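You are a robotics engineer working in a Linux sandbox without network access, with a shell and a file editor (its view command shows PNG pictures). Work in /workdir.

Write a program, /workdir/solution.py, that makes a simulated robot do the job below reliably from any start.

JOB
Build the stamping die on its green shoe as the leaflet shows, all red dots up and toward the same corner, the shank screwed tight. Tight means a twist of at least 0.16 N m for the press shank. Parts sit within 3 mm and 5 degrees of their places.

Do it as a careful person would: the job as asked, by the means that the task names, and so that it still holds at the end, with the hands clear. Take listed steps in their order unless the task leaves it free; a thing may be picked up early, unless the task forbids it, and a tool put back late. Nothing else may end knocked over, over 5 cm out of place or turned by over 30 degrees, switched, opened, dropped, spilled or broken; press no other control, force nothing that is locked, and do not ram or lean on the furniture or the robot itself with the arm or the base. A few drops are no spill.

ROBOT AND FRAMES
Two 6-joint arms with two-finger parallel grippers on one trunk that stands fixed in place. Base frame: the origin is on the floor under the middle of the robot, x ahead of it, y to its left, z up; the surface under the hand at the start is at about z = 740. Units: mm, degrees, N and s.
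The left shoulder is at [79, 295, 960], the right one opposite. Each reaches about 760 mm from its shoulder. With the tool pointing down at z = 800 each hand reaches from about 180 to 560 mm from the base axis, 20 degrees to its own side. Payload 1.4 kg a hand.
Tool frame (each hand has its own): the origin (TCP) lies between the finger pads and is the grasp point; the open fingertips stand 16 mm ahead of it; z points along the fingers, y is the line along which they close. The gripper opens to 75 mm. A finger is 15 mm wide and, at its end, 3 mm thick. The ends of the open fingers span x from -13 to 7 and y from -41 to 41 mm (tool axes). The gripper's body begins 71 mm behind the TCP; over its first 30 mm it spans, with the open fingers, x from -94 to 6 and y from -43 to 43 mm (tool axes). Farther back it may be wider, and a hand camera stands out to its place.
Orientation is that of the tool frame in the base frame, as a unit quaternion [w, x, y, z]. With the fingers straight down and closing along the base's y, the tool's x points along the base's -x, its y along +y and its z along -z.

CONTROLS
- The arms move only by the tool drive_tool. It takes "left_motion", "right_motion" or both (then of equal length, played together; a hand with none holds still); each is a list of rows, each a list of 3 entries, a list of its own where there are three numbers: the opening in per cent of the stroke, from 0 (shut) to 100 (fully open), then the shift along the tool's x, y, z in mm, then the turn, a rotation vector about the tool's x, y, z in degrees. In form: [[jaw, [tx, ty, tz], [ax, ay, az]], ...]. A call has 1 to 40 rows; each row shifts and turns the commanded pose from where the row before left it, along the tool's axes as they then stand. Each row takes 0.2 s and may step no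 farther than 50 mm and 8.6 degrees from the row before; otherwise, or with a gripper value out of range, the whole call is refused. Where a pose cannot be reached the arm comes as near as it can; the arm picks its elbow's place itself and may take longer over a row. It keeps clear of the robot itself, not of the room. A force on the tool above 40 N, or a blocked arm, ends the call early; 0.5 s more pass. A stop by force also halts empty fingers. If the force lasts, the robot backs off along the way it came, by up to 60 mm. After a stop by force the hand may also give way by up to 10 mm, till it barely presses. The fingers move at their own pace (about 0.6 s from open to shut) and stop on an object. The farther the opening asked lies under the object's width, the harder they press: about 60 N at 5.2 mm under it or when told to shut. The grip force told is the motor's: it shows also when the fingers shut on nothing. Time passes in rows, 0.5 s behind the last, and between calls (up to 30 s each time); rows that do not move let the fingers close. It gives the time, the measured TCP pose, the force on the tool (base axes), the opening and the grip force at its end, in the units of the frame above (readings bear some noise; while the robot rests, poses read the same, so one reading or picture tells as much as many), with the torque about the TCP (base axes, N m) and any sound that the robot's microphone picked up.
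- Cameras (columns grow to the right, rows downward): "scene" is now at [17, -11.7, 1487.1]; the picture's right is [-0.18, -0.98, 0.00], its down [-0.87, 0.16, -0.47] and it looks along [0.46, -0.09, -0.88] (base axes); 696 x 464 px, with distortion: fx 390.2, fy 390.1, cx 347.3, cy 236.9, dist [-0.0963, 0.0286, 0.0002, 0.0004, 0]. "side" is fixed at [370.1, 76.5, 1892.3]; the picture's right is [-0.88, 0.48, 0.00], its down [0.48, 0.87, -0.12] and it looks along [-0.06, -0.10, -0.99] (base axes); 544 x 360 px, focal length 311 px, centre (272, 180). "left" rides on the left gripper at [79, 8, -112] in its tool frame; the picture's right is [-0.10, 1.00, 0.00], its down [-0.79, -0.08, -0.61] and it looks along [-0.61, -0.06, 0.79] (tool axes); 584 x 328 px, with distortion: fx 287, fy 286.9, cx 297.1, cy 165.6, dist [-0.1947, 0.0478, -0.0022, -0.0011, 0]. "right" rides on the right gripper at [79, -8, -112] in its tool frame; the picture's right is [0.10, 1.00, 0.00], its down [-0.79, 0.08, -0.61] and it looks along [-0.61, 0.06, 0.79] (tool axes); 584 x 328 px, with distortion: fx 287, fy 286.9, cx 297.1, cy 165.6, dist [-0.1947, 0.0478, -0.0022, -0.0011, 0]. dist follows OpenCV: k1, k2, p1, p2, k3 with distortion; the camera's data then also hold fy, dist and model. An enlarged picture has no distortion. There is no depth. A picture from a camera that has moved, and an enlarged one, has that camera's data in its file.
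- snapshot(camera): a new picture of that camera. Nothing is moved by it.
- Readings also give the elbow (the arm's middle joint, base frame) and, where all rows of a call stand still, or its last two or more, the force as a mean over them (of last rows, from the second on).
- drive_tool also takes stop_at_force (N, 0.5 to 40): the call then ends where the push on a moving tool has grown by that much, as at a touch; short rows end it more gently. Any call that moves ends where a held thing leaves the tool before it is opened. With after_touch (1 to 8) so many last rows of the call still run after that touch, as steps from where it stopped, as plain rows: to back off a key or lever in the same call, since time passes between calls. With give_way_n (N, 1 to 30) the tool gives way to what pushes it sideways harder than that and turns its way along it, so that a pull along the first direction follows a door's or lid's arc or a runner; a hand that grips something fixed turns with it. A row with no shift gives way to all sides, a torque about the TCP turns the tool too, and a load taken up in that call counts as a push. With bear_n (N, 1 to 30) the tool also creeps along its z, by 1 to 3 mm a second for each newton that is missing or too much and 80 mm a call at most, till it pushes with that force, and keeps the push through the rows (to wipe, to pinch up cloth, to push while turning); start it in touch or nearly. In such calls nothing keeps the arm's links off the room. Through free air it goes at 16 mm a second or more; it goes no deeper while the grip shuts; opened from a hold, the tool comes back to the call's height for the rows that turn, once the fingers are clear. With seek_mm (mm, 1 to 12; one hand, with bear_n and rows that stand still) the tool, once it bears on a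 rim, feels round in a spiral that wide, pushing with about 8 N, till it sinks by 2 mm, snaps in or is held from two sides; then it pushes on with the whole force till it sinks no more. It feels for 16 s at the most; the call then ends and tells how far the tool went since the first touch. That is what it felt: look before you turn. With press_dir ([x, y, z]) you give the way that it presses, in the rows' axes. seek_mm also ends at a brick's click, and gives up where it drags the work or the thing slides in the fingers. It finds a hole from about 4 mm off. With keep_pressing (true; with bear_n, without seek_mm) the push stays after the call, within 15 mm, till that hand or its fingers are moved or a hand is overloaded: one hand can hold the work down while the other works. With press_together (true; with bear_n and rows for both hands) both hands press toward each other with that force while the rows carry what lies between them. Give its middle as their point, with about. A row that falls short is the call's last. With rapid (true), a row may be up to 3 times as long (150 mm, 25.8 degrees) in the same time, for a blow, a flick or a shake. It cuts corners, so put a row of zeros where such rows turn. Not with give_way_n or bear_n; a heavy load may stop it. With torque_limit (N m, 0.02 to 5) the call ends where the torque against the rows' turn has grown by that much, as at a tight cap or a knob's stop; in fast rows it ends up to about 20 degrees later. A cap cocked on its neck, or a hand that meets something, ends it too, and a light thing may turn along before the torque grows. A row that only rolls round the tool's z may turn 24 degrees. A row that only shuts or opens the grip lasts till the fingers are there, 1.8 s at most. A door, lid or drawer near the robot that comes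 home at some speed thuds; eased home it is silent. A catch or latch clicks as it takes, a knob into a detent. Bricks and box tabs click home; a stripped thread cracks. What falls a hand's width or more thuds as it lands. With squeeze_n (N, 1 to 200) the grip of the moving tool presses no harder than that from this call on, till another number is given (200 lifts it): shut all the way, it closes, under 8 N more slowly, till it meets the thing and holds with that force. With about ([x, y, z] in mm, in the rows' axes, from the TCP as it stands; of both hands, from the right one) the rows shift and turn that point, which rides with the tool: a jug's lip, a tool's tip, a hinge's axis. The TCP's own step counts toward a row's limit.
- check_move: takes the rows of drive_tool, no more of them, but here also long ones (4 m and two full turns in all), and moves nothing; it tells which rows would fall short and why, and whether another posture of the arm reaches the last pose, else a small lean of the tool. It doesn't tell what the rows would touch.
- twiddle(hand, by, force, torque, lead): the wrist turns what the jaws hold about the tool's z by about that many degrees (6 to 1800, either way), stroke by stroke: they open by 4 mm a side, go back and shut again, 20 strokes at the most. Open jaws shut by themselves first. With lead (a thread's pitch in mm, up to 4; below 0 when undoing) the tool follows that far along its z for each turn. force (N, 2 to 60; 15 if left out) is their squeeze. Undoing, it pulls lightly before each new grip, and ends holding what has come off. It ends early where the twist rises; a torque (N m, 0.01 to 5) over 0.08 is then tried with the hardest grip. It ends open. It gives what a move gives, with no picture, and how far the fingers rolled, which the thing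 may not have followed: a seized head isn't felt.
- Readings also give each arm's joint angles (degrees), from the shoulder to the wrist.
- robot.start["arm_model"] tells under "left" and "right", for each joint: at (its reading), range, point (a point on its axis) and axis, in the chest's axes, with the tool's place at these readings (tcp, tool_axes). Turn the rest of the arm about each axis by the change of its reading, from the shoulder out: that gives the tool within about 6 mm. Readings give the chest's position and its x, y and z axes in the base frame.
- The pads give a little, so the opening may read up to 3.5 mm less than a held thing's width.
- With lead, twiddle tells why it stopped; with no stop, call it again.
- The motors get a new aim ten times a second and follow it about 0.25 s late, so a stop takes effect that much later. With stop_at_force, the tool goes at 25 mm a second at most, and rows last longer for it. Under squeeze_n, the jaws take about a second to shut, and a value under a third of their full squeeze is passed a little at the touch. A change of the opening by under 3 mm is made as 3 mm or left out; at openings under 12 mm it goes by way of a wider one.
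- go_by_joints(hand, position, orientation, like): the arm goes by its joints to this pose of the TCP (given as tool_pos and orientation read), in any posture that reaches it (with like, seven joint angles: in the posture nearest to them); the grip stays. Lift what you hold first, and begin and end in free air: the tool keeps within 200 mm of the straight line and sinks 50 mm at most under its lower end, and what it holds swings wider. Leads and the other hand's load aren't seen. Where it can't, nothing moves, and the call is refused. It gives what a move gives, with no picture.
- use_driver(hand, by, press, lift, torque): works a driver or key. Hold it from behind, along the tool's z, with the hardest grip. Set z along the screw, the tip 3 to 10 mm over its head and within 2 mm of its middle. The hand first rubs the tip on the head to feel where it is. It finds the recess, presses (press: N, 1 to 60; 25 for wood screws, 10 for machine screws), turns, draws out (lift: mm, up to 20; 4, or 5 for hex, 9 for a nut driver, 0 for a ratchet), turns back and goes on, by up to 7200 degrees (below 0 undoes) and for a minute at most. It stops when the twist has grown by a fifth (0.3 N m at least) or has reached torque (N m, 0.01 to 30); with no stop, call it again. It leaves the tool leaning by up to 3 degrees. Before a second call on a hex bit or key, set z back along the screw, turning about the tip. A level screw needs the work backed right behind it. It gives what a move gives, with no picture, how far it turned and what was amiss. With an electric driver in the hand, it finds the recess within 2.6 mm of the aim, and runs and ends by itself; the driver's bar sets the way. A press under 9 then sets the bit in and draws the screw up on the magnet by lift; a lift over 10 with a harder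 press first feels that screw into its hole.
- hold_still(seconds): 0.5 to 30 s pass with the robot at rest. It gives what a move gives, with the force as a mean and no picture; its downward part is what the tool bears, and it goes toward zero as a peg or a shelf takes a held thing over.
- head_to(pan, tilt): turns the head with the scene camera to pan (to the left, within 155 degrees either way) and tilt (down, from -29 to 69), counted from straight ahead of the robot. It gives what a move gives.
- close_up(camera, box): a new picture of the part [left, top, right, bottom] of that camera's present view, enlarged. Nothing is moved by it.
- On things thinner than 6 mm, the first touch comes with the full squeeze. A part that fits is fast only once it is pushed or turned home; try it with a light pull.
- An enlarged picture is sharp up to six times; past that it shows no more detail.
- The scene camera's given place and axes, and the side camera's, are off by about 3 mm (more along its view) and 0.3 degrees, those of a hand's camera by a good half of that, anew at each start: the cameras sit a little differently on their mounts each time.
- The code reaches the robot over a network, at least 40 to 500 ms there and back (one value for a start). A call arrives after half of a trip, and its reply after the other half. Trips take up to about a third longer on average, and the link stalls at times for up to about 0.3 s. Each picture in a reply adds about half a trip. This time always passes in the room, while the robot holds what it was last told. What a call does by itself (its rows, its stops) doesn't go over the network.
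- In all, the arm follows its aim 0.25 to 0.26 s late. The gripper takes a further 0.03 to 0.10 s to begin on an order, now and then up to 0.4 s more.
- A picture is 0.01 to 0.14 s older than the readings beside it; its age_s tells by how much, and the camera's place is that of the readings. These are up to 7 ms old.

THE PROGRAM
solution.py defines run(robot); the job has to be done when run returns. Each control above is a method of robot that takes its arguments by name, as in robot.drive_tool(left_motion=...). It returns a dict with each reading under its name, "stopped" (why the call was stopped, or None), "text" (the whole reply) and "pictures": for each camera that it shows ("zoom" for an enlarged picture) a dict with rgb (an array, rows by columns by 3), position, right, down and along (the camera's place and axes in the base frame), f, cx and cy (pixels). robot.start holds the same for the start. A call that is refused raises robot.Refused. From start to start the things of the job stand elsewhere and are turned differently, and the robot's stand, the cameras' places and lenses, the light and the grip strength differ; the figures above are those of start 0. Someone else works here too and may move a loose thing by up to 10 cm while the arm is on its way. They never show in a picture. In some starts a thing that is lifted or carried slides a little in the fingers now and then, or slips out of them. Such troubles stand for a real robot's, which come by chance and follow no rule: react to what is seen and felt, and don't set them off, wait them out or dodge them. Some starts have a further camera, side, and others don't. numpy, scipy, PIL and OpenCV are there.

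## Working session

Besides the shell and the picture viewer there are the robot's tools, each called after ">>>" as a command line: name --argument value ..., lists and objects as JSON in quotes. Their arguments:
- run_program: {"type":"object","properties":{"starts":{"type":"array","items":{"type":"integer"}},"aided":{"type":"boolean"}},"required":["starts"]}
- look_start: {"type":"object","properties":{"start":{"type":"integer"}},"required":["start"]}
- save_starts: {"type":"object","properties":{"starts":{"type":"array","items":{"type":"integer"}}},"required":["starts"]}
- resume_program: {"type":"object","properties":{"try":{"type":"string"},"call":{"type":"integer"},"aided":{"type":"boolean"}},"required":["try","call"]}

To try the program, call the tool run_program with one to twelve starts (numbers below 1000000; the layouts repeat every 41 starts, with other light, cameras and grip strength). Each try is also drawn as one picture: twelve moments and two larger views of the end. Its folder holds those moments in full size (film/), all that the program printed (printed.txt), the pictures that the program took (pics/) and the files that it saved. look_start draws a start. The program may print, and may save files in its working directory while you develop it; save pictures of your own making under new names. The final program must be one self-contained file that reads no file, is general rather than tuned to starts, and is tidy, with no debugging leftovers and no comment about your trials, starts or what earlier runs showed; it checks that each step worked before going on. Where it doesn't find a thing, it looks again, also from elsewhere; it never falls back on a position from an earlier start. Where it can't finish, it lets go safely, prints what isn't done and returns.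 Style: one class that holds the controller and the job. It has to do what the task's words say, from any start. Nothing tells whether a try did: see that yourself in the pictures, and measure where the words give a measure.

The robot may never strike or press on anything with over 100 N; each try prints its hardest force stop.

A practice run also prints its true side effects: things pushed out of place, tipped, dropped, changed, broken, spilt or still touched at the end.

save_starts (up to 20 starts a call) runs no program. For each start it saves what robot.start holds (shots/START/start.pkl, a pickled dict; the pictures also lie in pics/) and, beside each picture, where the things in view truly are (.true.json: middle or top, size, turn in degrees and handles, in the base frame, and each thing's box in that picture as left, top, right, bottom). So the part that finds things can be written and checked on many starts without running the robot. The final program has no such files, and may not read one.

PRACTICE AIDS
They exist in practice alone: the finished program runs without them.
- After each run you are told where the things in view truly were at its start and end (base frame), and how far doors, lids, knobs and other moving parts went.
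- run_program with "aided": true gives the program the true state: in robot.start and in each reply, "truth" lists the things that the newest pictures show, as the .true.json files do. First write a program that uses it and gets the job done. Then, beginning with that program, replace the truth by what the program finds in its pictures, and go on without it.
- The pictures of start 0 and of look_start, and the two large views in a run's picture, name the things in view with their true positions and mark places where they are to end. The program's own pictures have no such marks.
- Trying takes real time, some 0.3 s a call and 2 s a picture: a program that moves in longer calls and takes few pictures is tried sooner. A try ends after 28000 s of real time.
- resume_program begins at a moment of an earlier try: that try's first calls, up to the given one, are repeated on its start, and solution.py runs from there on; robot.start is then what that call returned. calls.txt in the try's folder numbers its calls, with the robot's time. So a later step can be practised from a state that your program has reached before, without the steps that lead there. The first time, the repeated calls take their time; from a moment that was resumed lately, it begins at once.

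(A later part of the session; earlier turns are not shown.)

```bash
cd /workdir; cat src/a_geometry.py src/b_shapes.py src/c_sight.py
```

```text
"""Builds the stamping die on its shoe.

The head camera finds the parts.  Each is then picked up and set in its seat under the hand's own
camera, which measures the held part and the die in one picture by fitting their edges.
Units: mm, N, s; angles in radians unless a name or a call says degrees.  Poses are 4x4 matrices.
"""
import copy
import functools
import itertools
from types import SimpleNamespace

import cv2
import numpy as np
from scipy.linalg import block_diag
from scipy.spatial import ConvexHull, KDTree
from scipy.spatial.transform import Rotation

DEG = np.pi / 180
TABLE = 740.0
X, Y, Z = np.eye(3)


# ---------------------------------------------------------------------------------- poses

def rot(vector):
    return cv2.Rodrigues(np.asarray(vector, float))[0]


def rotvec(R):
    return Rotation.from_matrix(R).as_rotvec()


def pose(p=(0, 0, 0), R=np.eye(3)):
    T = np.eye(4)
    T[:3, :3], T[:3, 3] = R, p
    return T


def turn(axis, angle, about=(0, 0, 0)):
    R = rot(np.multiply(axis, angle))
    return pose(about - R @ about, R)


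def inv(T):
    return np.linalg.inv(T)


def apply(T, points):
    return np.asarray(points) @ np.swapaxes(T[..., :3, :3], -1, -2) + (T[:3, 3] if T.ndim == 2 else T[:, None, :3, 3])


def offset(A, B):
    """The shift and the turn that lead from pose A to pose B, in their parent's axes."""
    return np.r_[B[:3, 3] - A[:3, 3], rotvec(B[:3, :3] @ A[:3, :3].T)]


def moved(T, step):
    return pose(T[:3, 3] + step[:3], rot(step[3:]) @ T[:3, :3])


def raised(T, height):
    return pose((0, 0, height)) @ T


def norm(v):
    return float(np.linalg.norm(v))


def spread(shift, degrees):
    """The covariance of a pose, from its standard deviations along and about the three axes."""
    return np.diag(np.r_[np.broadcast_to(shift, 3), np.broadcast_to(degrees, 3) * DEG] ** 2 + 1e-10)


# --------------------------------------------------------------------------------- shapes

def rect(length, width, x=0, y=0):
    return 4, x, y, length / 2, width / 2


def disc(diameter, x=0, y=0):
    return 16, x, y, diameter / 2, diameter / 2


class Shape:
    """A body as the cameras and the planner know it: edge samples, convex solids, coloured spots."""

    def __init__(self, spacing=2.0):
        self.spacing = spacing
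        self.edges = np.zeros((0, 7))       # point, tangent, radius of the tube whose outline is seen
        self.solids = []                    # half-spaces of a solid and of the holes through it
        self.boxes = []                     # middle, half sizes, whether it is round
        self.spots = []                     # point on the surface, its colour
        self.low, self.high = np.full(3, np.inf), np.full(3, -np.inf)
        self.is_plate = False

    def line(self, a, b, radii=(0, 0)):
        a, b = np.array(a, float), np.array(b, float)
        n = max(2, round(norm(b - a) / self.spacing))
        s = (np.arange(n)[:, None] + 0.5) / n
        rows = np.c_[a + s * (b - a), np.tile((b - a) / norm(b - a), (n, 1)), radii[0] + s * (radii[1] - radii[0])]
        self.edges = np.vstack([self.edges, rows])
        return self

    def outline(self, figure, z, tube=0):
        sides, x, y, a, b = figure
        if sides == 4:
            corners = [(x - a, y - b, z), (x + a, y - b, z), (x + a, y + b, z), (x - a, y + b, z)]
            for i in range(4):
                self.line(corners[i - 1], corners[i])
        else:
            n = 16 if a < 5 else 28 if a < 10 else 40
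            c, s = np.cos(np.arange(n) * 2 * np.pi / n), np.sin(np.arange(n) * 2 * np.pi / n)
            self.edges = np.vstack([self.edges, np.c_[x + a * c, y + a * s, z + 0 * c, -s, c, 0 * c, tube + 0 * c]])
        return self

    @staticmethod
    def half_spaces(figure, z0, z1, grow, slope=0):
        sides, x, y, a, b = figure
        k = np.arange(sides)
        c, s = np.cos(k * 2 * np.pi / sides), np.sin(k * 2 * np.pi / sides)
        reach = np.where(k % 2, b, a) * (np.cos(np.pi / sides) if sides > 4 and grow < 0 else 1) + grow
        walls = np.c_[c, s, slope + 0 * c, reach + c * x + s * y + slope * z0]
        return np.vstack([walls, [0, 0, 1, z1 + grow], [0, 0, -1, grow - z0]])

    def solid(self, figure, z0, z1, holes=(), slope=0):
        sides, x, y, a, b = figure
        self.solids.append((self.half_spaces(figure, z0, z1, -0.15, slope),
                            [self.half_spaces(hole, z0, z1, 0.15) for hole in holes]))
        self.boxes.append((np.array([x, y, (z0 + z1) / 2]), np.array([a, b, (z1 - z0) / 2]), sides > 4))
        return self.cover([(x - a, y - b, z0), (x + a, y + b, z1)])

    def cover(self, points):
        self.low, self.high = np.min([self.low, *points], 0), np.max([self.high, *points], 0)
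        self.middle, self.sizes = (self.low + self.high) / 2, self.high - self.low
        return self

    def prism(self, figure, z0, z1, holes=(), top=None, rims=(True, True)):
        """An upright box or cylinder with holes through it; with `top`, a cone that ends in this diameter."""
        sides, x, y, a, _ = figure
        upper = figure if top is None else disc(top, x, y)
        for rim, z, shown in zip((figure, upper), (z0, z1), rims):
            if shown:
                self.outline(rim, z)
        for hole in holes:
            self.outline(hole, z0).outline(hole, z1)
        for n, cx, cy, dx, dy in (figure, *holes):
            if n == 4:
                for i, j in itertools.product((-1, 1), repeat=2):
                    self.line((cx + i * dx, cy + j * dy, z0), (cx + i * dx, cy + j * dy, z1))
        if sides > 4:
            for side in (-1, 1):
                self.line((x, y, z0), (x, y, z1), (side * a, side * upper[3]))
        return self.solid(figure, z0, z1, holes, (a - upper[3]) / (z1 - z0))

    def hull(self, points):
        planes = np.unique(ConvexHull(points).equations.round(5), axis=0)
        self.solids.append((planes * [1, 1, 1, -1], []))
        return self.cover(points)

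    def paint(self, colour, xs, ys, zs):
        self.spots += [(np.array(p, float), colour) for p in itertools.product(xs, ys, zs)]
        return self

    def dot(self, diameter, x, y, z):
        return self.outline(disc(diameter, x, y), z).paint("red", (x - 1, x + 1), (y - 1, y + 1), (z,))

    def contour(self, eye):
        """The points and tangents of the edges, with the outlines of round faces as seen from `eye`."""
        points, tangents, radii = self.edges[:, :3], self.edges[:, 3:6], self.edges[:, 6:]
        side = np.cross(tangents, eye - points)
        distance = np.linalg.norm(side, axis=1, keepdims=True) + 1e-9
        side /= distance
        k = np.minimum(np.abs(radii) / distance, 1)
        return points + radii * side * np.sqrt(1 - k * k) + np.abs(radii) * k * np.cross(side, tangents), tangents

    def hides(self, eye, points):
        """Which of the points this body hides from `eye`."""
        def span(planes, index):
            rate = (eye - points[index]) @ planes[:, :3].T
            t = (planes[:, 3] - points[index] @ planes[:, :3].T) / np.where(np.abs(rate) < 1e-9, 1e-9, rate)
            return np.where(rate <= -1e-9, t, 0).max(1), np.where(rate > -1e-9, t, 1).min(1)

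        hidden = np.zeros(len(points), bool)
        rays, way = points - eye, self.middle - eye
        near = (rays @ way) ** 2 > (rays * rays).sum(1) * (way @ way - self.sizes @ self.sizes / 4)
        for planes, holes in self.solids if near.any() else ():
            index = np.flatnonzero(near & ~hidden)
            enter, leave = span(planes, index)
            keep = enter < leave
            for hole in holes:
                index, enter, leave = index[keep], enter[keep], leave[keep]
                a, b = span(hole, index)
                keep = (a > enter + 1e-9) | (b < leave - 1e-9)
            hidden[index[keep]] = True
        return hidden

    def distance(self, points):
        """The signed distance of points from the body, its holes taken as filled."""
        nearest = np.full(points.shape[:-1], np.inf)
        for middle, half, is_round in self.boxes:
            d = np.abs(points - middle)
            if is_round:
                d = np.stack([np.hypot(d[..., 0], d[..., 1]) - half[0], d[..., 2] - half[2]], -1)
            else:
                d = d - half
            nearest = np.minimum(nearest, np.linalg.norm(np.maximum(d, 0), axis=-1) + np.minimum(d.max(-1), 0))
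        return nearest

    def resting(self, tilt):
        """Its pose on the table, over the origin, when it is turned by this rotation vector in degrees."""
        T = pose(R=rot(np.multiply(tilt, DEG))) @ pose(-self.middle)
        tangents = self.edges[:, 3:6] @ T[:3, :3].T
        lowest = apply(T, self.edges[:, :3])[:, 2] - np.abs(self.edges[:, 6]) * np.hypot(*tangents.T[:2])
        return raised(T, TABLE - lowest.min())


PILLAR_HOLES = [disc(16.6, -58), disc(16.6, 58)]
PUNCH_HOLES = [disc(6.5, -16), rect(22.2, 25.2, 12)]


def shoe_shape():
    shape = Shape(3).prism(rect(170, 100), 14, 24, [rect(65.6, 41.6), disc(17, -58), disc(17, 58)])
    shape.prism(rect(170, 100), 0, 14, rims=(True, False)).dot(12, -74, -39.5, 24)
    for x, y in itertools.product((-22, 22), (-29, 29)):
        shape.prism(disc(5, x, y), 24, 30.5, rims=(False, False))
        shape.prism(disc(5, x, y), 30.5, 33, top=2.6, rims=(False, True))
    return shape.paint("green", (-20, 0, 20), (-8, 8), (14,)).paint("grey", (-45, 0, 45, 75), (-42, 42), (24,))


def plate_shape(height, colour, holes):
    shape = Shape(3).prism(rect(152, 56), 0, height, PILLAR_HOLES + holes)
    shape.is_plate = True
    return shape.paint(colour, (-50, -30, -10, 10, 30, 50), (-20, 20), (0, height))


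def spring_shape():
    shape = Shape().solid(disc(27), 1, 31, [disc(19.5)])
    for side in (-1, 1):
        shape.outline(disc(23.2), 29.4, side * 2.6).outline(disc(23.2), 2.6, side * 2.6)
        shape.line((0, 0, 6), (0, 0, 26), (side * 14, side * 14))
    for angle in np.arange(8) * 45 * DEG:
        shape.paint("blue", (11.6 * np.cos(angle),), (11.6 * np.sin(angle),), (0, 32))
    return shape


def mount_shape():
    """The robot's beam and shoulders."""
    shape = Shape().solid(rect(400, 856, -36), 788, 858)
    for y in (-300, 300):
        shape.solid(disc(100, 60, y), 858, 915).solid(disc(130, 60, y), 915, 1050)
    return shape


def leaflet_shape():
    shape = Shape(10).outline(rect(297, 420), 0).solid(rect(297, 420), -4, 0)
    return shape.paint("paper", (-144, 144), (-180, -90, 0, 90, 180), (0,)).paint("paper", (120,), (-190, -120, -50), (0,))


SHAPES = {
    "shoe": shoe_shape(),
    "insert": Shape().prism(rect(64, 40), 0, 20, PUNCH_HOLES).dot(8, -25, -13.2, 20)
                     .paint("dark", (-8, -3, 28), (-16, 16), (0, 20)).paint("dark", (-26,), (4, 14), (0, 20)),
    "guide": Shape().prism(rect(68, 14), 0, 14, [disc(6.5, -22), disc(6.5, 22)])
                    .paint("gold", (-30, -13, 0, 13, 30), (-3, 3), (0, 14))
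                    .paint("gold", (-25, -8, 8, 25), (-7, 7), (7,)),
    "pillar": Shape().prism(disc(13), 0, 4.7, top=16, rims=(True, False))
                     .prism(disc(16), 4.7, 107.3, rims=(True, False))
                     .prism(disc(16), 107.3, 112, top=13, rims=(False, True))
                     .paint("steel", (-5.7, 5.7), (-5.7, 5.7), (30, 56, 82)),
    "stripper": plate_shape(8, "dark", PUNCH_HOLES).dot(8, -68, -20, 8),
    "spring": spring_shape(),
    "punch plate": plate_shape(12, "grey", PUNCH_HOLES).dot(8, -68, -20, 12),
    "round punch": Shape(1.5).prism(disc(5.5), 0, 49, rims=(True, False))
                             .prism(disc(13), 49, 58, rims=(True, False))
                             .prism(disc(13), 58, 59, top=11.6, rims=(False, True))
                             .paint("gold", (-2, 2), (-2, 2), (10, 25, 40)),
    "square punch": Shape().prism(rect(21, 24), 0, 49, rims=(True, False))
                           .prism(rect(27, 30), 49, 58.3, rims=(True, False))
                           .prism(rect(26.2, 29.2), 58.3, 59, rims=(False, True))
                           .paint("gold", (-10.5, 10.5), (-6, 6), (10, 22, 34))
                           .paint("gold", (-5, 5), (-12, 12), (10, 22, 34)),
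    "top plate": plate_shape(18, "orange", [disc(10)]),
    "shank": Shape(1.5).prism(disc(7.6), 0, 2, top=9.8, rims=(True, False))
                       .prism(disc(9.8), 2, 6.8, rims=(False, True))
                       .prism(disc(28), 7, 19.5, rims=(True, False)).prism(disc(25), 19.5, 45, rims=(False, False))
                       .prism(disc(25), 45, 47, top=21)
                       .paint("black", (-8.9, 8.9), (-8.9, 8.9), (24, 32, 40)).paint("black", (-5, 5), (0,), (47,))
                       .paint("black", (-10, 10), (-10, 10), (13,)),
    "rest": Shape().prism(disc(40), 0, 10, [disc(11.8)]).paint("black", (-10, 10), (-10, 0, 10), (10,)),
    "block": Shape(4).prism(rect(210, 56), 0, 30, [disc(18, -75), disc(18, -25), disc(7.8, 25), rect(23.7, 26.6, 75)])
                     .paint("wood", (-95, -50, 0, 50, 97), (-20, 20), (30,)),
    "leaflet": leaflet_shape(),
    "mount": mount_shape(),
}

# The ways in which a thing can rest on the table, the usual one first: rotation vectors in degrees.
UPRIGHT, UPSIDE_DOWN = 0 * X, 180 * X
WAYS = {
    "leaflet": [-60 * Y],
    "block": [UPRIGHT],
    "shoe": [UPRIGHT],
    "top plate": [UPRIGHT],
    "punch plate": [UPRIGHT, UPSIDE_DOWN],
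    "stripper": [UPRIGHT, UPSIDE_DOWN],
    "insert": [UPRIGHT, UPSIDE_DOWN, 90 * X, -90 * X],
    "square punch": [UPRIGHT, 86.5 * X, 86.5 * Y, UPSIDE_DOWN],
    "guide": [UPRIGHT, 90 * X],
    "spring": [UPRIGHT, 90 * X],
    "rest": [UPRIGHT],
    "shank": [92.8 * X, UPSIDE_DOWN],
    "pillar": [90 * X, UPRIGHT],
    "round punch": [85.6 * X, UPSIDE_DOWN],
}
# Logarithms of brightness, red over green and green over blue, against the table's; and their spreads.
COLOURS = {
    "table": ((-0.1, 0, 0), (0.4, 0.035, 0.04)),
    "shade": ((-0.25, 0.01, 0.01), (0.5, 0.06, 0.07)),
    "paper": ((0.1, -0.03, -0.07), (0.3, 0.045, 0.06)),
    "grey": ((-0.2, -0.04, -0.1), (0.4, 0.04, 0.045)),
    "steel": ((-0.45, 0.03, 0.02), (0.3, 0.1, 0.15)),
    "dark": ((-1.05, -0.08, -0.15), (0.4, 0.09, 0.1)),
    "black": ((-1.0, -0.03, -0.07), (0.5, 0.09, 0.13)),
    "wood": ((-0.3, 0.18, 0.27), (0.4, 0.08, 0.11)),
    "gold": ((-0.55, 0.21, 0.8), (0.5, 0.13, 0.35)),
    "orange": ((-0.85, 0.6, 1.1), (0.5, 0.2, 0.4)),
    "red": ((-0.7, 1.1, 0), (0.6, 0.5, 0.25)),
    "green": ((-0.8, -0.38, 0.06), (0.5, 0.16, 0.14)),
    "blue": ((-0.65, -0.42, -0.7), (0.6, 0.25, 0.3)),
}

# ---------------------------------------------------------------------------------- sight

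ON_TABLE = spread((4, 4, 0.2), (0.05, 0.05, 3))
GRID_STEP = 5
DEDUPE = [True]
GRID = np.stack(np.meshgrid(np.arange(130, 1000, GRID_STEP), np.arange(-800, 470, GRID_STEP), TABLE + 2), -1)[:, :, 0]


class Frame:
    """A pose within a parent frame (the base frame if None), the covariance of it, and the body there."""
< truncated lines 341-438 >
...rray").T
        across = np.abs(((pixels[j] - pixels[i]) * along[i, ::-1]) @ (1, -1))
        apart = np.linalg.norm(np.cross(points[j] - points[i], tangents[i]), axis=1)
        same = (across < 1.5) & (apart > 3) & (np.abs((along[i] * along[j]).sum(1)) > 0.97)
        return np.where(local[i, 2] > local[j, 2], i, j)[same]

    def visible_edges(self, bodies):
        """For each body, the indices of its edge samples that are in sight."""
        points, tangents = (np.vstack(column) for column in zip(*map(self.contour, bodies)))
        index = self.visible(points, bodies)
        if len(index) > 1 and DEDUPE[0]:
            index = np.delete(index, self.doubles(points[index], tangents[index]))
        ends = np.cumsum([0] + [len(body.shape.edges) for body in bodies])
        return {body: index[(index >= a) & (index < b)] - a for body, a, b in zip(bodies, ends, ends[1:])}

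    def samples(self, seen, free):
        """Pixels and normals of edge samples, and how the pixels move with the free frames."""
        R = self.camera.world()[:3, :3]
        out = []
        for body, index in seen.items():
            points, tangents = (a[index] for a in self.contour(body))
            pixels, local = self.project(points)
            normals = np.cross(local, tangents @ R)[:, :2]
            normals /= np.linalg.norm(normals, axis=1, keepdims=True) + 1e-9
            flow = (R.T[None, :2] - (local[:, :2] / local[:, 2:])[..., None] * R.T[2]) * (self.f / local[:, 2])[:, None, None]
            J = np.zeros((len(index), 2, 6 * len(free)))
            for k, frame in enumerate(free):
                sign = body.rides_on(frame) - self.camera.rides_on(frame)
                if sign:
                    J[..., 6 * k:6 * k + 6] = sign * flow @ frame.jacobian(points)
            out.append((pixels, normals, J))
        return [np.concatenate(column) for column in zip(*out)]

    def edges_near(self, pixels, normals, width, count=4):
        """The offsets and strengths of the strongest edges across each sample."""
        steps = np.arange(-width - 2, width + 3)
        profile = 0
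        for aside in (-1.5, 0, 1.5):
            at = (pixels + aside * normals[:, ::-1] * [-1, 1])[:, None] + steps[:, None] * normals[:, None]
            profile = profile + cv2.remap(self.image, at.astype(np.float32), None, cv2.INTER_LINEAR,
                                          borderMode=cv2.BORDER_REPLICATE) / 3
        slope = np.linalg.norm(profile[:, 2:] - profile[:, :-2], axis=2) / 2
        a, b, c = slope[:, :-2], slope[:, 1:-1], slope[:, 2:]
        strengths = np.where((b >= a) & (b > c), b, 0)
        offsets = steps[2:-2] + np.clip(0.5 * (a - c) / np.minimum(a - 2 * b + c, -1e-6), -1, 1)
        best = np.argsort(-strengths, axis=1)[:, :count]
        strengths = np.take_along_axis(strengths, best, 1)
        return np.take_along_axis(offsets, best, 1), strengths ** 2 / (strengths ** 2 + 3.0 ** 2)

    def edge_map(self, step):
        """For eight directions, how near each pixel of a picture reduced by `step` lies to such an edge."""
        if 1 not in self.edge_maps:
            gx, gy = (cv2.Sobel(self.image, -1, *d) / 8 for d in ((1, 0), (0, 1)))
            xx, yy, xy = (gx * gx).sum(2), (gy * gy).sum(2), (gx * gy).sum(2)
            power = np.hypot(xx - yy, 2 * xy)
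            angle = np.arctan2(2 * xy, xx - yy)
            strength = power / (power + 3.5 ** 2)
            self.edge_maps[1] = [strength * np.clip(np.cos(angle - k * np.pi / 4), 0, 1) ** 3 for k in range(8)]
        key = ("reduced", step)
        if key not in self.edge_maps:
            maps = [cv2.dilate(m, np.ones((step | 1, step | 1)))[::step, ::step] for m in self.edge_maps[1]]
            self.edge_maps[key] = np.pad([cv2.GaussianBlur(m, (0, 0), 0.8) for m in maps], ((0, 0), (1, 1), (1, 1)))
        return self.edge_maps[key]

    def support(self, seen):
        """The share of the edge samples that lie on an edge of the picture."""
        if sum(map(len, seen.values())) < 8:
            return 0.0
        pixels, normals, _ = self.samples(seen, [])
        offsets, weights = self.edges_near(pixels, normals, 3)
        return float((weights * np.exp(-(offsets / 1.6) ** 2)).max(1).mean())

    def refine(self, seen, free, prior, widths):
        """Moves the free frames till the edges meet the picture's.  Returns what the picture tells of them."""
        stiffness = np.zeros((6 * len(free),) * 2)
        for k, frame in enumerate(free):
            stiffness[6 * k:6 * k + 6, 6 * k:6 * k + 6] = np.linalg.inv(frame.cov)
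        information = 0 * stiffness
        if sum(map(len, seen.values())) < 8:
            return information
        for width in widths:
            pixels, normals, J = self.samples(seen, free)
            J = np.einsum("ni,nij->nj", normals, J)
            offsets, weights = self.edges_near(pixels, normals, width)
            pull = stiffness @ np.concatenate([offset(frame.T, T) for frame, T in zip(free, prior)])
            step = np.zeros(len(pull))
            for sigma in np.geomspace(width / 2.2, max(0.7, width / 5), 4):
                likely = weights * np.exp(-0.5 * ((offsets - (J @ step)[:, None]) / sigma) ** 2)
                likely /= (likely.sum(1, keepdims=True) + 0.15) * (1.5 * sigma) ** 2
                information = (J * likely.sum(1)[:, None]).T @ J
                step = np.linalg.solve(information + stiffness, J.T @ (likely * offsets).sum(1) + pull)
            for k, frame in enumerate(free):
                frame.T = moved(frame.T, step[6 * k:6 * k + 6])
        return information

    def guesses(self, seen, frame, count, budget=40000):
        """Tries a grid of poses over the frame's spread; returns the best distinct ones and the grid's step."""
        pixels, normals, J = self.samples(seen, [frame])
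        keep = np.linspace(0, len(pixels) - 1, min(len(pixels), 130)).astype(int)
        root = np.linalg.cholesky(frame.cov)
        pixels, normals, J = pixels[keep], normals[keep], J[keep] @ root
        _, reach, modes = np.linalg.svd(np.einsum("ni,nij->nj", normals, J) / np.sqrt(len(keep)), full_matrices=False)
        step = 2
        while np.prod(2 * np.floor(2.8 * reach / step + 0.4) + 1) > 3 * budget:
            step += 1
        ticks = [np.arange(-n, n + 1) * step / max(r, 1e-6) for r, n in zip(reach, (2.8 * reach / step + 0.4).astype(int))]
        grid = np.stack(np.meshgrid(*ticks, indexing="ij"), -1).reshape(-1, 6)
        grid = grid[(grid ** 2).sum(1) < 3.3 ** 2]
        maps = self.edge_map(step)
        plane = np.round(np.arctan2(normals[:, 1], normals[:, 0]) / np.pi * 8).astype(np.int32) % 8
        motion, trials = (J @ modes.T / step).astype(np.float32), grid.astype(np.float32)
        column, row = (np.clip(trials @ motion[:, a].T + (pixels[:, a] / step + 1.5).astype(np.float32),
                               0, maps.shape[2 - a] - 1).astype(np.int32) for a in (0, 1))
        scores = maps.ravel()[(plane * maps.shape[1] + row) * maps.shape[2] + column].mean(1)
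        scores -= 0.004 * (grid ** 2).sum(1)
        found = []
        while len(found) < count and scores.max() > -1:
            best = np.argmax(scores)
            found.append((float(scores[best]), moved(frame.T, root @ modes.T @ grid[best])))
            scores[np.linalg.norm((grid - grid[best]) * reach, axis=1) < 2.1 * step] = -1
        return found, step

    def search(self, bodies, frame, count=5):
        """Finds the pose of one frame within its spread.  Returns how well the bodies' edges then fit."""
        prior = frame.T
        seen = self.visible_edges(bodies)
        if sum(map(len, seen.values())) < 12:
            return 0.0
        found, step = self.guesses(seen, frame, count)
        results = []
        for _, frame.T in found:
            self.refine(seen, [frame], [prior], (2 * step + 2, step + 2, 4))
            seen_now = self.visible_edges(bodies)
            self.refine(seen_now, [frame], [prior], (4, 3))
            away = offset(prior, frame.T)
            support = self.support(seen_now)
            results.append((support - 0.003 * away @ np.linalg.solve(frame.cov, away), support, frame.T))
        _, support, frame.T = max(results, key=lambda result: result[0])
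        return support

    def shortlist(self, bodies, poses, count):
        """Of many rough poses of the first body, the few that look best, each moved to its best guess."""
        root, ranked = bodies[0], []
        for root.T in poses:
            seen = self.visible_edges(bodies)
            if sum(map(len, seen.values())) > 25:
                score, root.T = self.guesses(seen, root, 1, 2500)[0][0]
                ranked.append((score * (0.4 + self.agreement(bodies)), root.T))
        return [T for _, T in sorted(ranked, key=lambda guess: -guess[0])[:count]]

    def search_among(self, body, poses):
        """Finds a body near one of many poses.  Returns how well its edges then fit."""
        fits = [(0.0, body.T)]
        for body.T in self.shortlist([body], poses, 6):
            fits.append((self.search([body], body, 2), body.T))
        support, body.T = max(fits, key=lambda fit: fit[0])
        return support

    def tints(self, points):
        return np.log(self.image[self.pixel(points)] + 4) @ np.array([[1 / 3, 1, 0], [1 / 3, -1, 1], [1 / 3, 0, -1]])

    def table_tint(self):
        """The table's colour in this picture: that of the yellowish part of all that is in sight at its level."""
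        points = GRID[::2, ::2].reshape(-1, 3)
        tints = self.tints(points[self.visible(points, [])])
        if len(tints) < 10:
            return np.array([5.1, 0.08, 0.12])
        tint = tints[np.argsort(tints[:, 1] + tints[:, 2])[len(tints) * 7 // 10]]
        for _ in range(3):
            tint = np.median(tints[np.abs(tints - tint)[:, 1:].max(1) < 0.045], 0)
        return tint

    def likeness(self, points, colours):
        """How much the picture has these colours at these points."""
        means, spreads = np.moveaxis([COLOURS[colour] for colour in colours], 1, 0)
        return np.exp(-0.25 * (((self.tints(points) - self.table_tint - means) / spreads) ** 2).sum(1) ** 2)

    def agreement(self, bodies):
        """How well the picture has the first body's colours, each colour counting alike."""
        points, colours = (np.array(column) for column in zip(*bodies[0].shape.spots))
        points = apply(bodies[0].world(), points)
        index = self.visible(points, bodies)
        if not len(index):
            return 0.0
        alike = self.likeness(points[index], colours[index])
        return float(np.mean([alike[colours[index] == colour].mean() for colour in set(colours[index])]))

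    def lacks_dot(self, body):
        """Whether the body's red dot should be in sight, but isn't there."""
        points = apply(body.world(), np.reshape([p for p, colour in body.shape.spots if colour == "red"], (-1, 3)))
        points = points[self.visible(points, [body])]
        return len(points) > 2 and self.tints(points)[:, 1].max() < 0.4

    def shows_holes(self, body):
        """Whether a bar's holes show where they should: over 0 if so, under 0 if not, and 0 if that can't be told."""
        ray = apply(inv(body.world()), self.camera.world()[:3, 3]) - body.shape.middle
        index = self.visible_edges([body])[body]
        index = index[(np.abs(body.shape.edges[index, :2]) < body.shape.high[:2] - 1).all(1)]
        return self.support({body: index}) - 0.5 if abs(ray[2]) > 0.3 * norm(ray) and len(index) > 8 else 0

    def share_in_sight(self, bodies):
        """How much of the first body's near side is in the picture and not hidden by something else."""
        T, points = inv(bodies[0].world()), self.contour(bodies[0])[0]
        facing = ~bodies[0].shape.hides(apply(T, self.camera.world()[:3, 3]), apply(T, points))
        return len(self.visible(points, bodies[:1])) / facing.sum()

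    def confirm(self, bodies, count=2):
        """Fits bodies that ride on the first of them.  Tells how sure it is that they are there."""
        support = self.search(bodies, bodies[0], count)
        low, high = bodies[0].extent()
        ring = GRID[((GRID > low - 16) & (GRID < high + 16))[..., :2].all(2)]
        ring = ring[np.abs(bodies[0].distance(ring) - 11) < 5]
        ring = ring[self.visible(ring, bodies)]
        bare = self.likeness(ring, ["shade"]).mean() if len(ring) else 0
        return (support * (0.5 + 0.5 * self.agreement(bodies)) * min(1.0, 0.3 + bare)
                * min(1.0, 0.2 + self.share_in_sight(bodies)))

    def seeds(self, body, size, count):
        """The places on the table's level where a patch of the body's colours shows, with table round it."""
        points = GRID.reshape(-1, 3)
        index = self.visible(points, [])

        rows, columns = self.pixel(points[index])
        busy = self.edge_map(8).max(0)[rows // 8 + 1, columns // 8 + 1]

        def share(colours, weights, blur):
            values = np.zeros(len(points), np.float32)
            values[index] = weights * np.max([self.likeness(points[index], [colour]) for colour in colours], 0)
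            return cv2.GaussianBlur(values.reshape(GRID.shape[:2]), (0, 0), blur / GRID_STEP)

        patches = share({colour for _, colour in body.shape.spots}, busy, size / 3.5)
        patches *= np.sqrt(share(["table"], 1, size / 2 + 10))
        peaks = (patches > 0.03) & (patches == cv2.dilate(patches, np.ones((int(size / GRID_STEP) | 1,) * 2)))
        return GRID[peaks][np.argsort(-patches[peaks])[:count]]

    def locate(self, bodies, tilt, doubt):
        """Looks all over the table for the first body, resting so, with the others on it.  Puts it where it
        fits best and tells how well."""
        root, eye = bodies[0], self.camera.world()[:3, 3]
        way = root.shape.resting(tilt)
        middle = apply(way, root.shape.middle)
        sizes = np.sort(root.shape.sizes)
        is_round = all(box[2] for box in root.shape.boxes) and abs(way[2, 2]) > 0.9
        root.cov = spread((sizes[2] / 9 + 4, sizes[2] / 9 + 4, 0.1), (0.05, 0.05, 4))
        seeds = self.seeds(root, np.sqrt(sizes[1] * sizes[2]), 5)
        places = seeds + (eye - seeds) * (middle[2] - seeds[:, 2:]) / (eye[2] - seeds[:, 2:])
        yaws = np.arange(0, 1 if is_round else 360, 15) * DEG
        guesses = self.shortlist(bodies, [pose(p * [1, 1, 0], rot(Z * yaw)) @ way for p in places for yaw in yaws], 6)
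        root.cov, fits = ON_TABLE + doubt, [(0.0, way)]
        for root.T in guesses:
            score = self.confirm(bodies)
            if all(other.distance(root.middle()) > 0 for other in self.blockers):
                fits.append((score, root.T))
        score, T = max(fits, key=lambda fit: fit[0])
        place, R = apply(T, root.shape.middle), T[:3, :3] @ way[:3, :3].T
        root.T = pose(place * [1, 1, 0], rot(Z * np.arctan2(R[1, 0] - R[0, 1], R[0, 0] + R[1, 1]))) @ way
        return score
```

```bash
cd /workdir; sed -n 1,125p src/c_sight.py; cat src/d_arm.py src/e_hand.py
```

```text
# ---------------------------------------------------------------------------------- sight

ON_TABLE = spread((4, 4, 0.2), (0.05, 0.05, 3))
GRID_STEP = 5
DEDUPE = [True]
GRID = np.stack(np.meshgrid(np.arange(130, 1000, GRID_STEP), np.arange(-800, 470, GRID_STEP), TABLE + 2), -1)[:, :, 0]


class Frame:
    """A pose within a parent frame (the base frame if None), the covariance of it, and the body there."""

    def __init__(self, T, parent=None, cov=None, kind=None):
        self.T, self.parent, self.cov, self.kind = T, parent, cov, kind
        self.shape = SHAPES.get(kind)
        self.seat = None                    # where in its parent it is expected
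        self.place = None                   # the hole or seat that it was last in or over
        self.built_in = False

    def put(self, parent, T, cov):
        self.parent, self.T, self.seat, self.cov = parent, T, T, cov

    def world(self):
        return self.T if self.parent is None else self.parent.world() @ self.T

    def rides_on(self, other):
        return self is other or (self.parent is not None and self.parent.rides_on(other))

    def corners(self, margin=0):
        return apply(self.world(), list(itertools.product(*zip(self.shape.low - margin, self.shape.high + margin))))

    def middle(self):
        return apply(self.world(), self.shape.middle)

    def distance(self, points):
        return self.shape.distance(apply(inv(self.world()), points))

    def extent(self):
        corners = self.corners()
        return corners.min(0), corners.max(0)

    def jacobian(self, points):
        """How base-frame points that ride on this frame move with its shift and turn: n x 3 x 6."""
        R = np.eye(3) if self.parent is None else self.parent.world()[:3, :3]
        arms = points - self.world()[:3, 3]
        swing = np.cross(R.T[None], arms[:, None]).transpose(0, 2, 1)
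        return np.concatenate([np.broadcast_to(R, swing.shape), swing], 2)


class Place(Frame):
    """The seat of a part in or on a host, and how far the part goes in from its first touch."""

    def __init__(self, kind, host, seat, depth):
        super().__init__(pose(seat), host, kind=kind)
        self.depth, self.taken = depth, False
        self.covered = self.shape.is_plate  # whether the part, held over it, hides it from the hand

    def error(self, part):
        return offset(self.world(), part.world())

    def foot_height(self, part):
        """How high over the seat the part's foot is, at its higher end."""
        error = self.error(part)
        return error[2] + norm(error[3:5]) * 0.38 * self.shape.sizes[0]

    def root(self):
        return self.parent.parent or self.parent


class View:
    """An enlarged picture, which has no distortion, and the frame of its camera."""

    def __init__(self, picture, camera, blockers):
        self.camera, self.blockers = camera, blockers
        self.f, self.centre = picture["f"], np.array([picture["cx"], picture["cy"]])
        self.rgb = picture["rgb"]
        self.size = np.array(self.rgb.shape[1::-1])
        self.image = cv2.GaussianBlur(self.rgb.astype(np.float32), (0, 0), 0.9)
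        shown = cv2.dilate(self.rgb.max(2), np.ones((5, 5)))
        self.filled = cv2.erode(shown, np.ones((11, 11)), borderValue=0) > 0
        self.edge_maps = {}

    def project(self, points):
        local = apply(inv(self.camera.world()), points)
        return self.f * local[:, :2] / np.maximum(local[:, 2:], 1e-3) + self.centre, local

    def pixel(self, points):
        """The rows and the columns at which points show; the picture's rim for those outside."""
        return tuple(np.clip(self.project(points)[0].round(), 0, self.size - 1).astype(int).T[::-1])

    def visible(self, points, bodies):
        index = np.flatnonzero(self.filled[self.pixel(points)])
        eye = self.camera.world()[:3, 3]
        for body in dict.fromkeys([*self.blockers, *bodies]):
            T = inv(body.world())
            index = index[~body.shape.hides(apply(T, eye), apply(T, points[index]))]
        return index

    def contour(self, body):
        T = body.world()
        points, tangents = body.shape.contour(apply(inv(T), self.camera.world()[:3, 3]))
        return apply(T, points), tangents @ T[:3, :3].T

    def doubles(self, points, tangents):
        """The edge samples that show on top of a nearer edge, as all those of a face do that is seen edge on."""
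        pixels, local = self.project(points)
        along = self.project(points + tangents)[0] - pixels
        along /= np.linalg.norm(along, axis=1, keepdims=True) + 1e-9
        i, j = KDTree(pixels).query_pairs(1.5 * self.f / np.median(local[:, 2]), output_type="ndarray").T
        across = np.abs(((pixels[j] - pixels[i]) * along[i, ::-1]) @ (1, -1))
        apart = np.linalg.norm(np.cross(points[j] - points[i], tangents[i]), axis=1)
        same = (across < 1.5) & (apart > 3) & (np.abs((along[i] * along[j]).sum(1)) > 0.97)
        return np.where(local[i, 2] > local[j, 2], i, j)[same]

    def visible_edges(self, bodies):
        """For each body, the indices of its edge samples that are in sight."""
        points, tangents = (np.vstack(column) for column in zip(*map(self.contour, bodies)))
        index = self.visible(points, bodies)
        if len(index) > 1 and DEDUPE[0]:
            index = np.delete(index, self.doubles(points[index], tangents[index]))
        ends = np.cumsum([0] + [len(body.shape.edges) for body in bodies])
        return {body: index[(index >= a) & (index < b)] - a for body, a, b in zip(bodies, ends, ends[1:])}

    def samples(self, seen, free):
        """Pixels and normals of edge samples, and how the pixels move with the free frames."""

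# ------------------------------------------------------------------------------------ arm

def turns(axis, angles):
    return Rotation.from_rotvec(np.multiply.outer(angles, axis)).as_matrix()


class Arm:
    """Kinematics of one arm, and an estimate of how its true pose differs from its readings.

    Joint angles are counted about base z, three times y, then z and x of the level arm.  The errors are
    a fixed offset and a changing slack for each joint, and a shift and a tilt of the arm's base.
    """

    UPPER, FORE, WRIST, SHOULDER = 264.0, np.array([245.0, 60.0]), 74.0, 20.0
    TCP = np.array([44.0, 0.0, 166.3])      # from the crossing of the last two axes, in tool axes
    TOOL = rot(Y * 90 * DEG)
    SLACK = np.array([0.2, 0.2, 0.25, 0.4, 0.4, 0.4]) * DEG

    def __init__(self, name, start):
        model = start["arm_model"][name]
        self.name, self.side = name, 1 if name == "left" else -1
        self.base = np.add(start["chest position"], np.multiply(model["point"][0], [1, 1, 0]))
        sign = -self.side * np.array([1, -self.side, -self.side, -self.side, -1, 1])
        ranges = np.delete(model["range"], 2, axis=0) - np.array([0, 0, 90, 0, 90, 0])[:, None]
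        self.limits = np.sort(sign[:, None] * ranges, axis=1) * DEG
        self.errors = np.zeros(18)
        self.cov = np.diag(np.r_[np.full(6, 2.2 * DEG), self.SLACK, np.full(3, 9.0), np.full(3, 0.6 * DEG)] ** 2)
        self.tool = Frame(np.eye(4))
        self.camera = Frame(None, self.tool, spread(1.7, 0.02))
        self.fingers = Frame(np.eye(4), self.tool)
        self.q = self.aim = self.held = None
        self.origin = self.pickup = None    # where the held part was taken from, and the tool's pose there
        self.looks = 0
        self.gap = self.jaw = self.width = 75.0

    def joints_at(self, q):
        """Shoulder, elbow, wrist pitch joint and wrist crossing for n x 6 joint angles: n x 4 x 3."""
        pitch = np.cumsum(q[:, 1:4], axis=1)
        c, s = np.cos(pitch).T, np.sin(pitch).T
        out = np.cumsum([self.SHOULDER + 0 * c[0], self.UPPER * s[0], self.FORE @ [c[1], s[1]], self.WRIST * c[2]], 0).T
        up = np.cumsum([0 * c[0], self.UPPER * c[0], self.FORE @ [-s[1], c[1]], -self.WRIST * s[2]], 0).T
        return self.base + np.stack([out * np.cos(q[:, :1]), out * np.sin(q[:, :1]), up], -1)

    def forward(self, q):
        many = np.atleast_2d(q)
        T = np.tile(np.eye(4), (len(many), 1, 1))
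        T[:, :3, :3] = (turns(Z, many[:, 0]) @ turns(Y, many[:, 1:4].sum(1)) @ turns(Z, many[:, 4])
                        @ turns(X, many[:, 5]) @ self.TOOL)
        T[:, :3, 3] = self.joints_at(many)[:, 3] + T[:, :3, :3] @ self.TCP
        return T if np.ndim(q) == 2 else T[0]

    def inverse(self, T, offsets=0):
        """Joint readings for tool poses, and the room in degrees that is left to the nearest joint limit."""
        many = T.reshape(-1, 4, 4)
        wrist = many[:, :3, 3] - many[:, :3, :3] @ self.TCP - self.base
        swing = np.arctan2(wrist[:, 1], wrist[:, 0])
        M = turns(Z, -swing) @ many[:, :3, :3] @ self.TOOL.T
        pitch = np.arctan2(-M[:, 2, 0], M[:, 0, 0])
        out = np.hypot(wrist[:, 0], wrist[:, 1]) - self.SHOULDER - self.WRIST * np.cos(pitch)
        up = wrist[:, 2] + self.WRIST * np.sin(pitch)
        span, fore = np.hypot(out, up), norm(self.FORE)
        cosine = (span ** 2 - self.UPPER ** 2 - fore ** 2) / (2 * self.UPPER * fore)
        bend = np.arccos(np.clip(cosine, -1, 1))
        shoulder = np.arctan2(out, up) - np.arctan2(fore * np.sin(bend), self.UPPER + fore * np.cos(bend))
        elbow = bend - np.arctan2(*self.FORE)
        q = np.c_[swing, shoulder, elbow, pitch - shoulder - elbow, np.arcsin(np.clip(M[:, 1, 0], -1, 1)),
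                  np.arctan2(-M[:, 1, 2], M[:, 1, 1])] - offsets
        room = np.minimum(q - self.limits[:, 0], self.limits[:, 1] - q).min(1) / DEG
        stretch = np.minimum(bend, q[:, 2] + np.arctan2(*self.FORE)) / DEG
        room = np.minimum(room, (stretch - 12) / 2 - 50 * np.maximum(cosine - 1, 0))
        return (q, room) if T.ndim == 3 else (q[0], room[0])

    def stand(self, errors):
        return moved(pose(self.base), errors[12:]) @ pose(-self.base)

    def placed(self, q, errors=None):
        """Where the tool truly is at these joint readings."""
        errors = self.errors if errors is None else errors
        return self.stand(errors) @ self.forward(q + errors[:6] + errors[6:12])

    def solve(self, T):
        """The joint readings at which the tool truly is at these poses, and the room left."""
        return self.inverse(inv(self.stand(self.errors)) @ T, self.errors[:6] + self.errors[6:12])

    def off_body(self, path, balls):
        """How far these balls on the tool stay from the robot's body, in truth and by the readings."""
        free = np.full(len(path), 40.0)
        for poses in (self.placed(path), self.forward(path)):
            near = poses[:, 0, 3] < 380
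            distances = SHAPES["mount"].distance(apply(poses[near], balls[:, :3])) - balls[:, 3]
            free[near] = np.minimum(free[near], distances.min(1))
        return free

    def read(self, reply):
        w, *v = reply[self.name + "_orientation"]
        self.q = self.inverse(pose(reply[self.name + "_tool_pos"], Rotation.from_quat([*v, w]).as_matrix()))[0]
        self.gap = reply[self.name + "_finger_gap"]
        self.tool.T = self.placed(self.q)

    def expect(self):
        """Forgets part of the slack before a new look, and gives the tool its pose and covariance."""
        keep = np.r_[np.ones(6), np.full(6, 0.5), np.ones(6)]
        self.errors = self.errors * keep
        self.cov = self.cov * np.outer(keep, keep) + np.diag((1 - keep ** 2) * np.tile(self.SLACK, 3) ** 2)
        self.tool.T = self.placed(self.q)
        self.flow = np.array([offset(self.tool.T, self.placed(self.q, self.errors + step)) * 1e5
                              for step in np.eye(18) * 1e-5]).T
        self.tool.cov = self.flow @ self.cov @ self.flow.T + spread(0.1, 0.01)

    def learn(self, cov):
        """Takes in that the tool has been seen at its frame's pose, with this covariance."""
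        self.looks += 1
        gain = self.cov @ self.flow.T @ np.linalg.inv(self.tool.cov)
        for _ in range(3):
            self.errors = self.errors + gain @ offset(self.placed(self.q), self.tool.T)
        self.cov = self.cov - gain @ (self.tool.cov - cov) @ gain.T


# ----------------------------------------------------------------------------------- hand

# A finger's cross-sections: z, least x, greatest x, thickness.
FINGER = np.array([(16, -5, 7, 3), (-12, -30, 7.4, 7), (-32, -56, 7.4, 15), (-46, -92, 7.4, 21), (-62, -94, 7.4, 24)])
LENS = np.array([79.0, 0.0, -112.0])


def finger_sections(heights):
    return np.c_[heights, np.transpose([np.interp(-heights, -FINGER[:, 0], column) for column in FINGER.T[1:]])]


def hand_shape(gap):
    """The gripper as its camera sees it."""
    shape = Shape().hull(list(itertools.product((-94, 8), (-65, 65), (-62, -100))))
    for side in (-1, 1):
        for pair in (FINGER[:2], FINGER[1:3], FINGER[2:]):
            shape.hull([(x, side * (gap / 2 + y), z + 0.5) for z, least, most, thick in pair
                        for x in (least - 1, most + 0.5) for y in (-0.7, thick + 1)])
        for a, b in (((5, 0, 15.3), (-2.5, 0, 15.3)), ((-7.2, 0, 13), (-21.4, 0, -5)), ((-21.4, 0, -5), (-40.2, 0, -35)),
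                     ((7.4, 2.27, 12), (7.4, 5.84, -8)), ((7.4, 7.1, -14), (7.4, 21.7, -49))):
            shape.line(*[(x, side * (gap / 2 + y), z) for x, y, z in (a, b)])
    return shape


@functools.lru_cache(None)
def hand_balls(*gaps):
    """Balls (x, y, z, radius) that cover the gripper, its camera and the wrist at these openings."""
    balls = []
    for z, least, most, thick in finger_sections(np.array([16, 13, 9, 4, -2, -9, -18, -28, -38, -48, -60.0])):
        xs = np.linspace(least, most, max(3, int((most - least) / 16) + 2))
        for y in (min(gaps) / 2, max(gaps) / 2 + thick):
            balls += [(x, side * y, z, min(2, (16 - z) / 16)) for x in xs for side in (-1, 1)]
    balls += [(x, y, -67, 4.5) for x in np.linspace(-90, 2, 8) for y in np.linspace(-38, 38, 7)]
    balls += [(x, y, z, 12) for x in np.linspace(-83, -5, 4) for y in (-31, 0, 31) for z in (-84, -112)]
    balls += [(86, 0, -121, 20), (55, 0, -122, 14), (28, 0, -118, 14)]
    balls += [(-44, 0, z, 38) for z in (-140, -166, -195)]
    return np.array(balls)


# Per kind: the ways to close on it (axis, width, heights of the grip), and the turns that leave it the same.
HALF_TURN = [np.eye(4), turn(Z, np.pi)]
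ANY_TURN = [turn(Z, k * 15 * DEG) for k in range(24)]
HOLDS = {
    "insert": ([(Y, 40, (12, 15, 17)), (X, 64, (12, 15, 17))], [np.eye(4)]),
    "guide": ([(X, 68, (7, 9)), (Y, 14, (7, 9))], HALF_TURN),
    "pillar": ([(Y, 16, (75, 92))], ANY_TURN),
    "stripper": ([(Y, 56, (4.5, 6, 7.5))], [np.eye(4)]),
    "spring": ([(Y, 28, (16, 21))], ANY_TURN),
    "punch plate": ([(Y, 56, (5, 7, 9))], [np.eye(4)]),
    "round punch": ([(Y, 13, (55, 56.5))], ANY_TURN),
    "square punch": ([(Y, 30, (55, 56.5)), (X, 27, (55, 56.5))], HALF_TURN),
    "top plate": ([(Y, 56, (8, 11))], HALF_TURN),
    "shank": ([(Y, 25, (33, 38))], ANY_TURN),
    "rest": ([(Y, 40, (6, 7.5))], ANY_TURN),
}


def nearest_like(kind, T, other):
    """Of the poses in which a part looks as it does at T, the one that is turned least from `other`."""
    return min(T @ np.array(HOLDS[kind][1]), key=lambda like: norm(offset(like, other)[3:]))


def opening(width, margin):
    return min(75.0, width + 2 * margin)


@functools.lru_cache(None)
def grips(kind):
    """The grips on a part: poses of the tool in the part's frame, widths, costs for a poor hold, and whether
    the part's foot is out of the camera's sight."""
    shape, found = SHAPES[kind], []
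    pad = np.array(list(itertools.product(np.arange(-6, 7, 1.5), (0,), np.arange(-12, 16, 1.5))))
    ways, symmetries = HOLDS[kind]
    signs = (1,) if len(symmetries) > 1 else (1, -1)
    for (axis, width, heights), sign in itertools.product(ways, signs):
        balls = hand_balls(opening(width, 6))
        for height, angle, depth in itertools.product(heights, np.arange(-135, 136, 7.5), (2, 8, 13)):
            along = rot(axis * angle * DEG) @ -Z
            G = pose(height * Z - depth * along, np.c_[np.cross(sign * axis, along), sign * axis, along])
            touching = np.mean(shape.distance(apply(G, pad + Y * (width / 2 - 1.2))) < 0)
            room = shape.distance(apply(G, balls[:, :3])) - balls[:, 3]
            if touching > 0.1 and room.min() > 1.5:
                foot = apply(inv(G), np.zeros(3)) - LENS
                unseen = np.arctan2(-foot[0], foot[2]) < 12 * DEG
                found.append((G, width, 0.15 / touching, unseen))
    return [np.array(column) for column in zip(*found)]


def rough_grips(part):
    """Poses of the tool for dragging a part over the table, with their openings and costs: the open fingers round it,
    askew and off the middle too, or the shut ones over a pillar hole if it is a plate."""
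    T, shape = part.world(), part.shape
    top = part.extent()[1][2]
    level = np.flatnonzero(np.abs(T[2, :3]) < 0.5)
    short, long = level[np.argsort(shape.sizes[level])]
    tips = np.array([(x, side * y, 16) for side in (-1, 1) for y in (40.5, shape.sizes[short] / 2) for x in (-5, 7)])
    holes = apply(T, [(x, y, 0) for _, x, y, _, _ in PILLAR_HOLES])[:, :2] if shape.is_plate else ()
    found = []
    for yaw, roll, tilt in itertools.product(range(0, 360, 10), (-10, 0, 10), range(-30, 61, 10)):
        R = rot(Z * (np.arctan2(T[1, long], T[0, long]) + yaw * DEG)) @ rot(X * roll * DEG) @ rot(Y * (180 - tilt) * DEG)
        if abs(tilt) <= 10:
            found += [(pose((*hole, top + 4) - R @ (1, 0, 16), R), 0, 1.5 + abs(tilt) / 20) for hole in holes]
        drops = (tips @ R[2]).reshape(2, 2, 2).min(2)
        for height, along in itertools.product({TABLE + 2.5, max(TABLE + 2.5, top - 16)}, range(-50, 51, 25)):
            z = height - drops.min()
            if z + drops[:, 1].max() < top - 3 and abs(along) < max(shape.sizes[long] / 2 - 20, 1):
                middle = part.middle() + along * T[:3, long] - 10 * R[:, 2]
                cost = abs(roll) / 15 + abs(along) / 80 + abs(np.sin(2 * yaw * DEG))
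                found.append((pose((*middle[:2], z), R), 75, cost))
    return [np.array(column) for column in zip(*found)]
```

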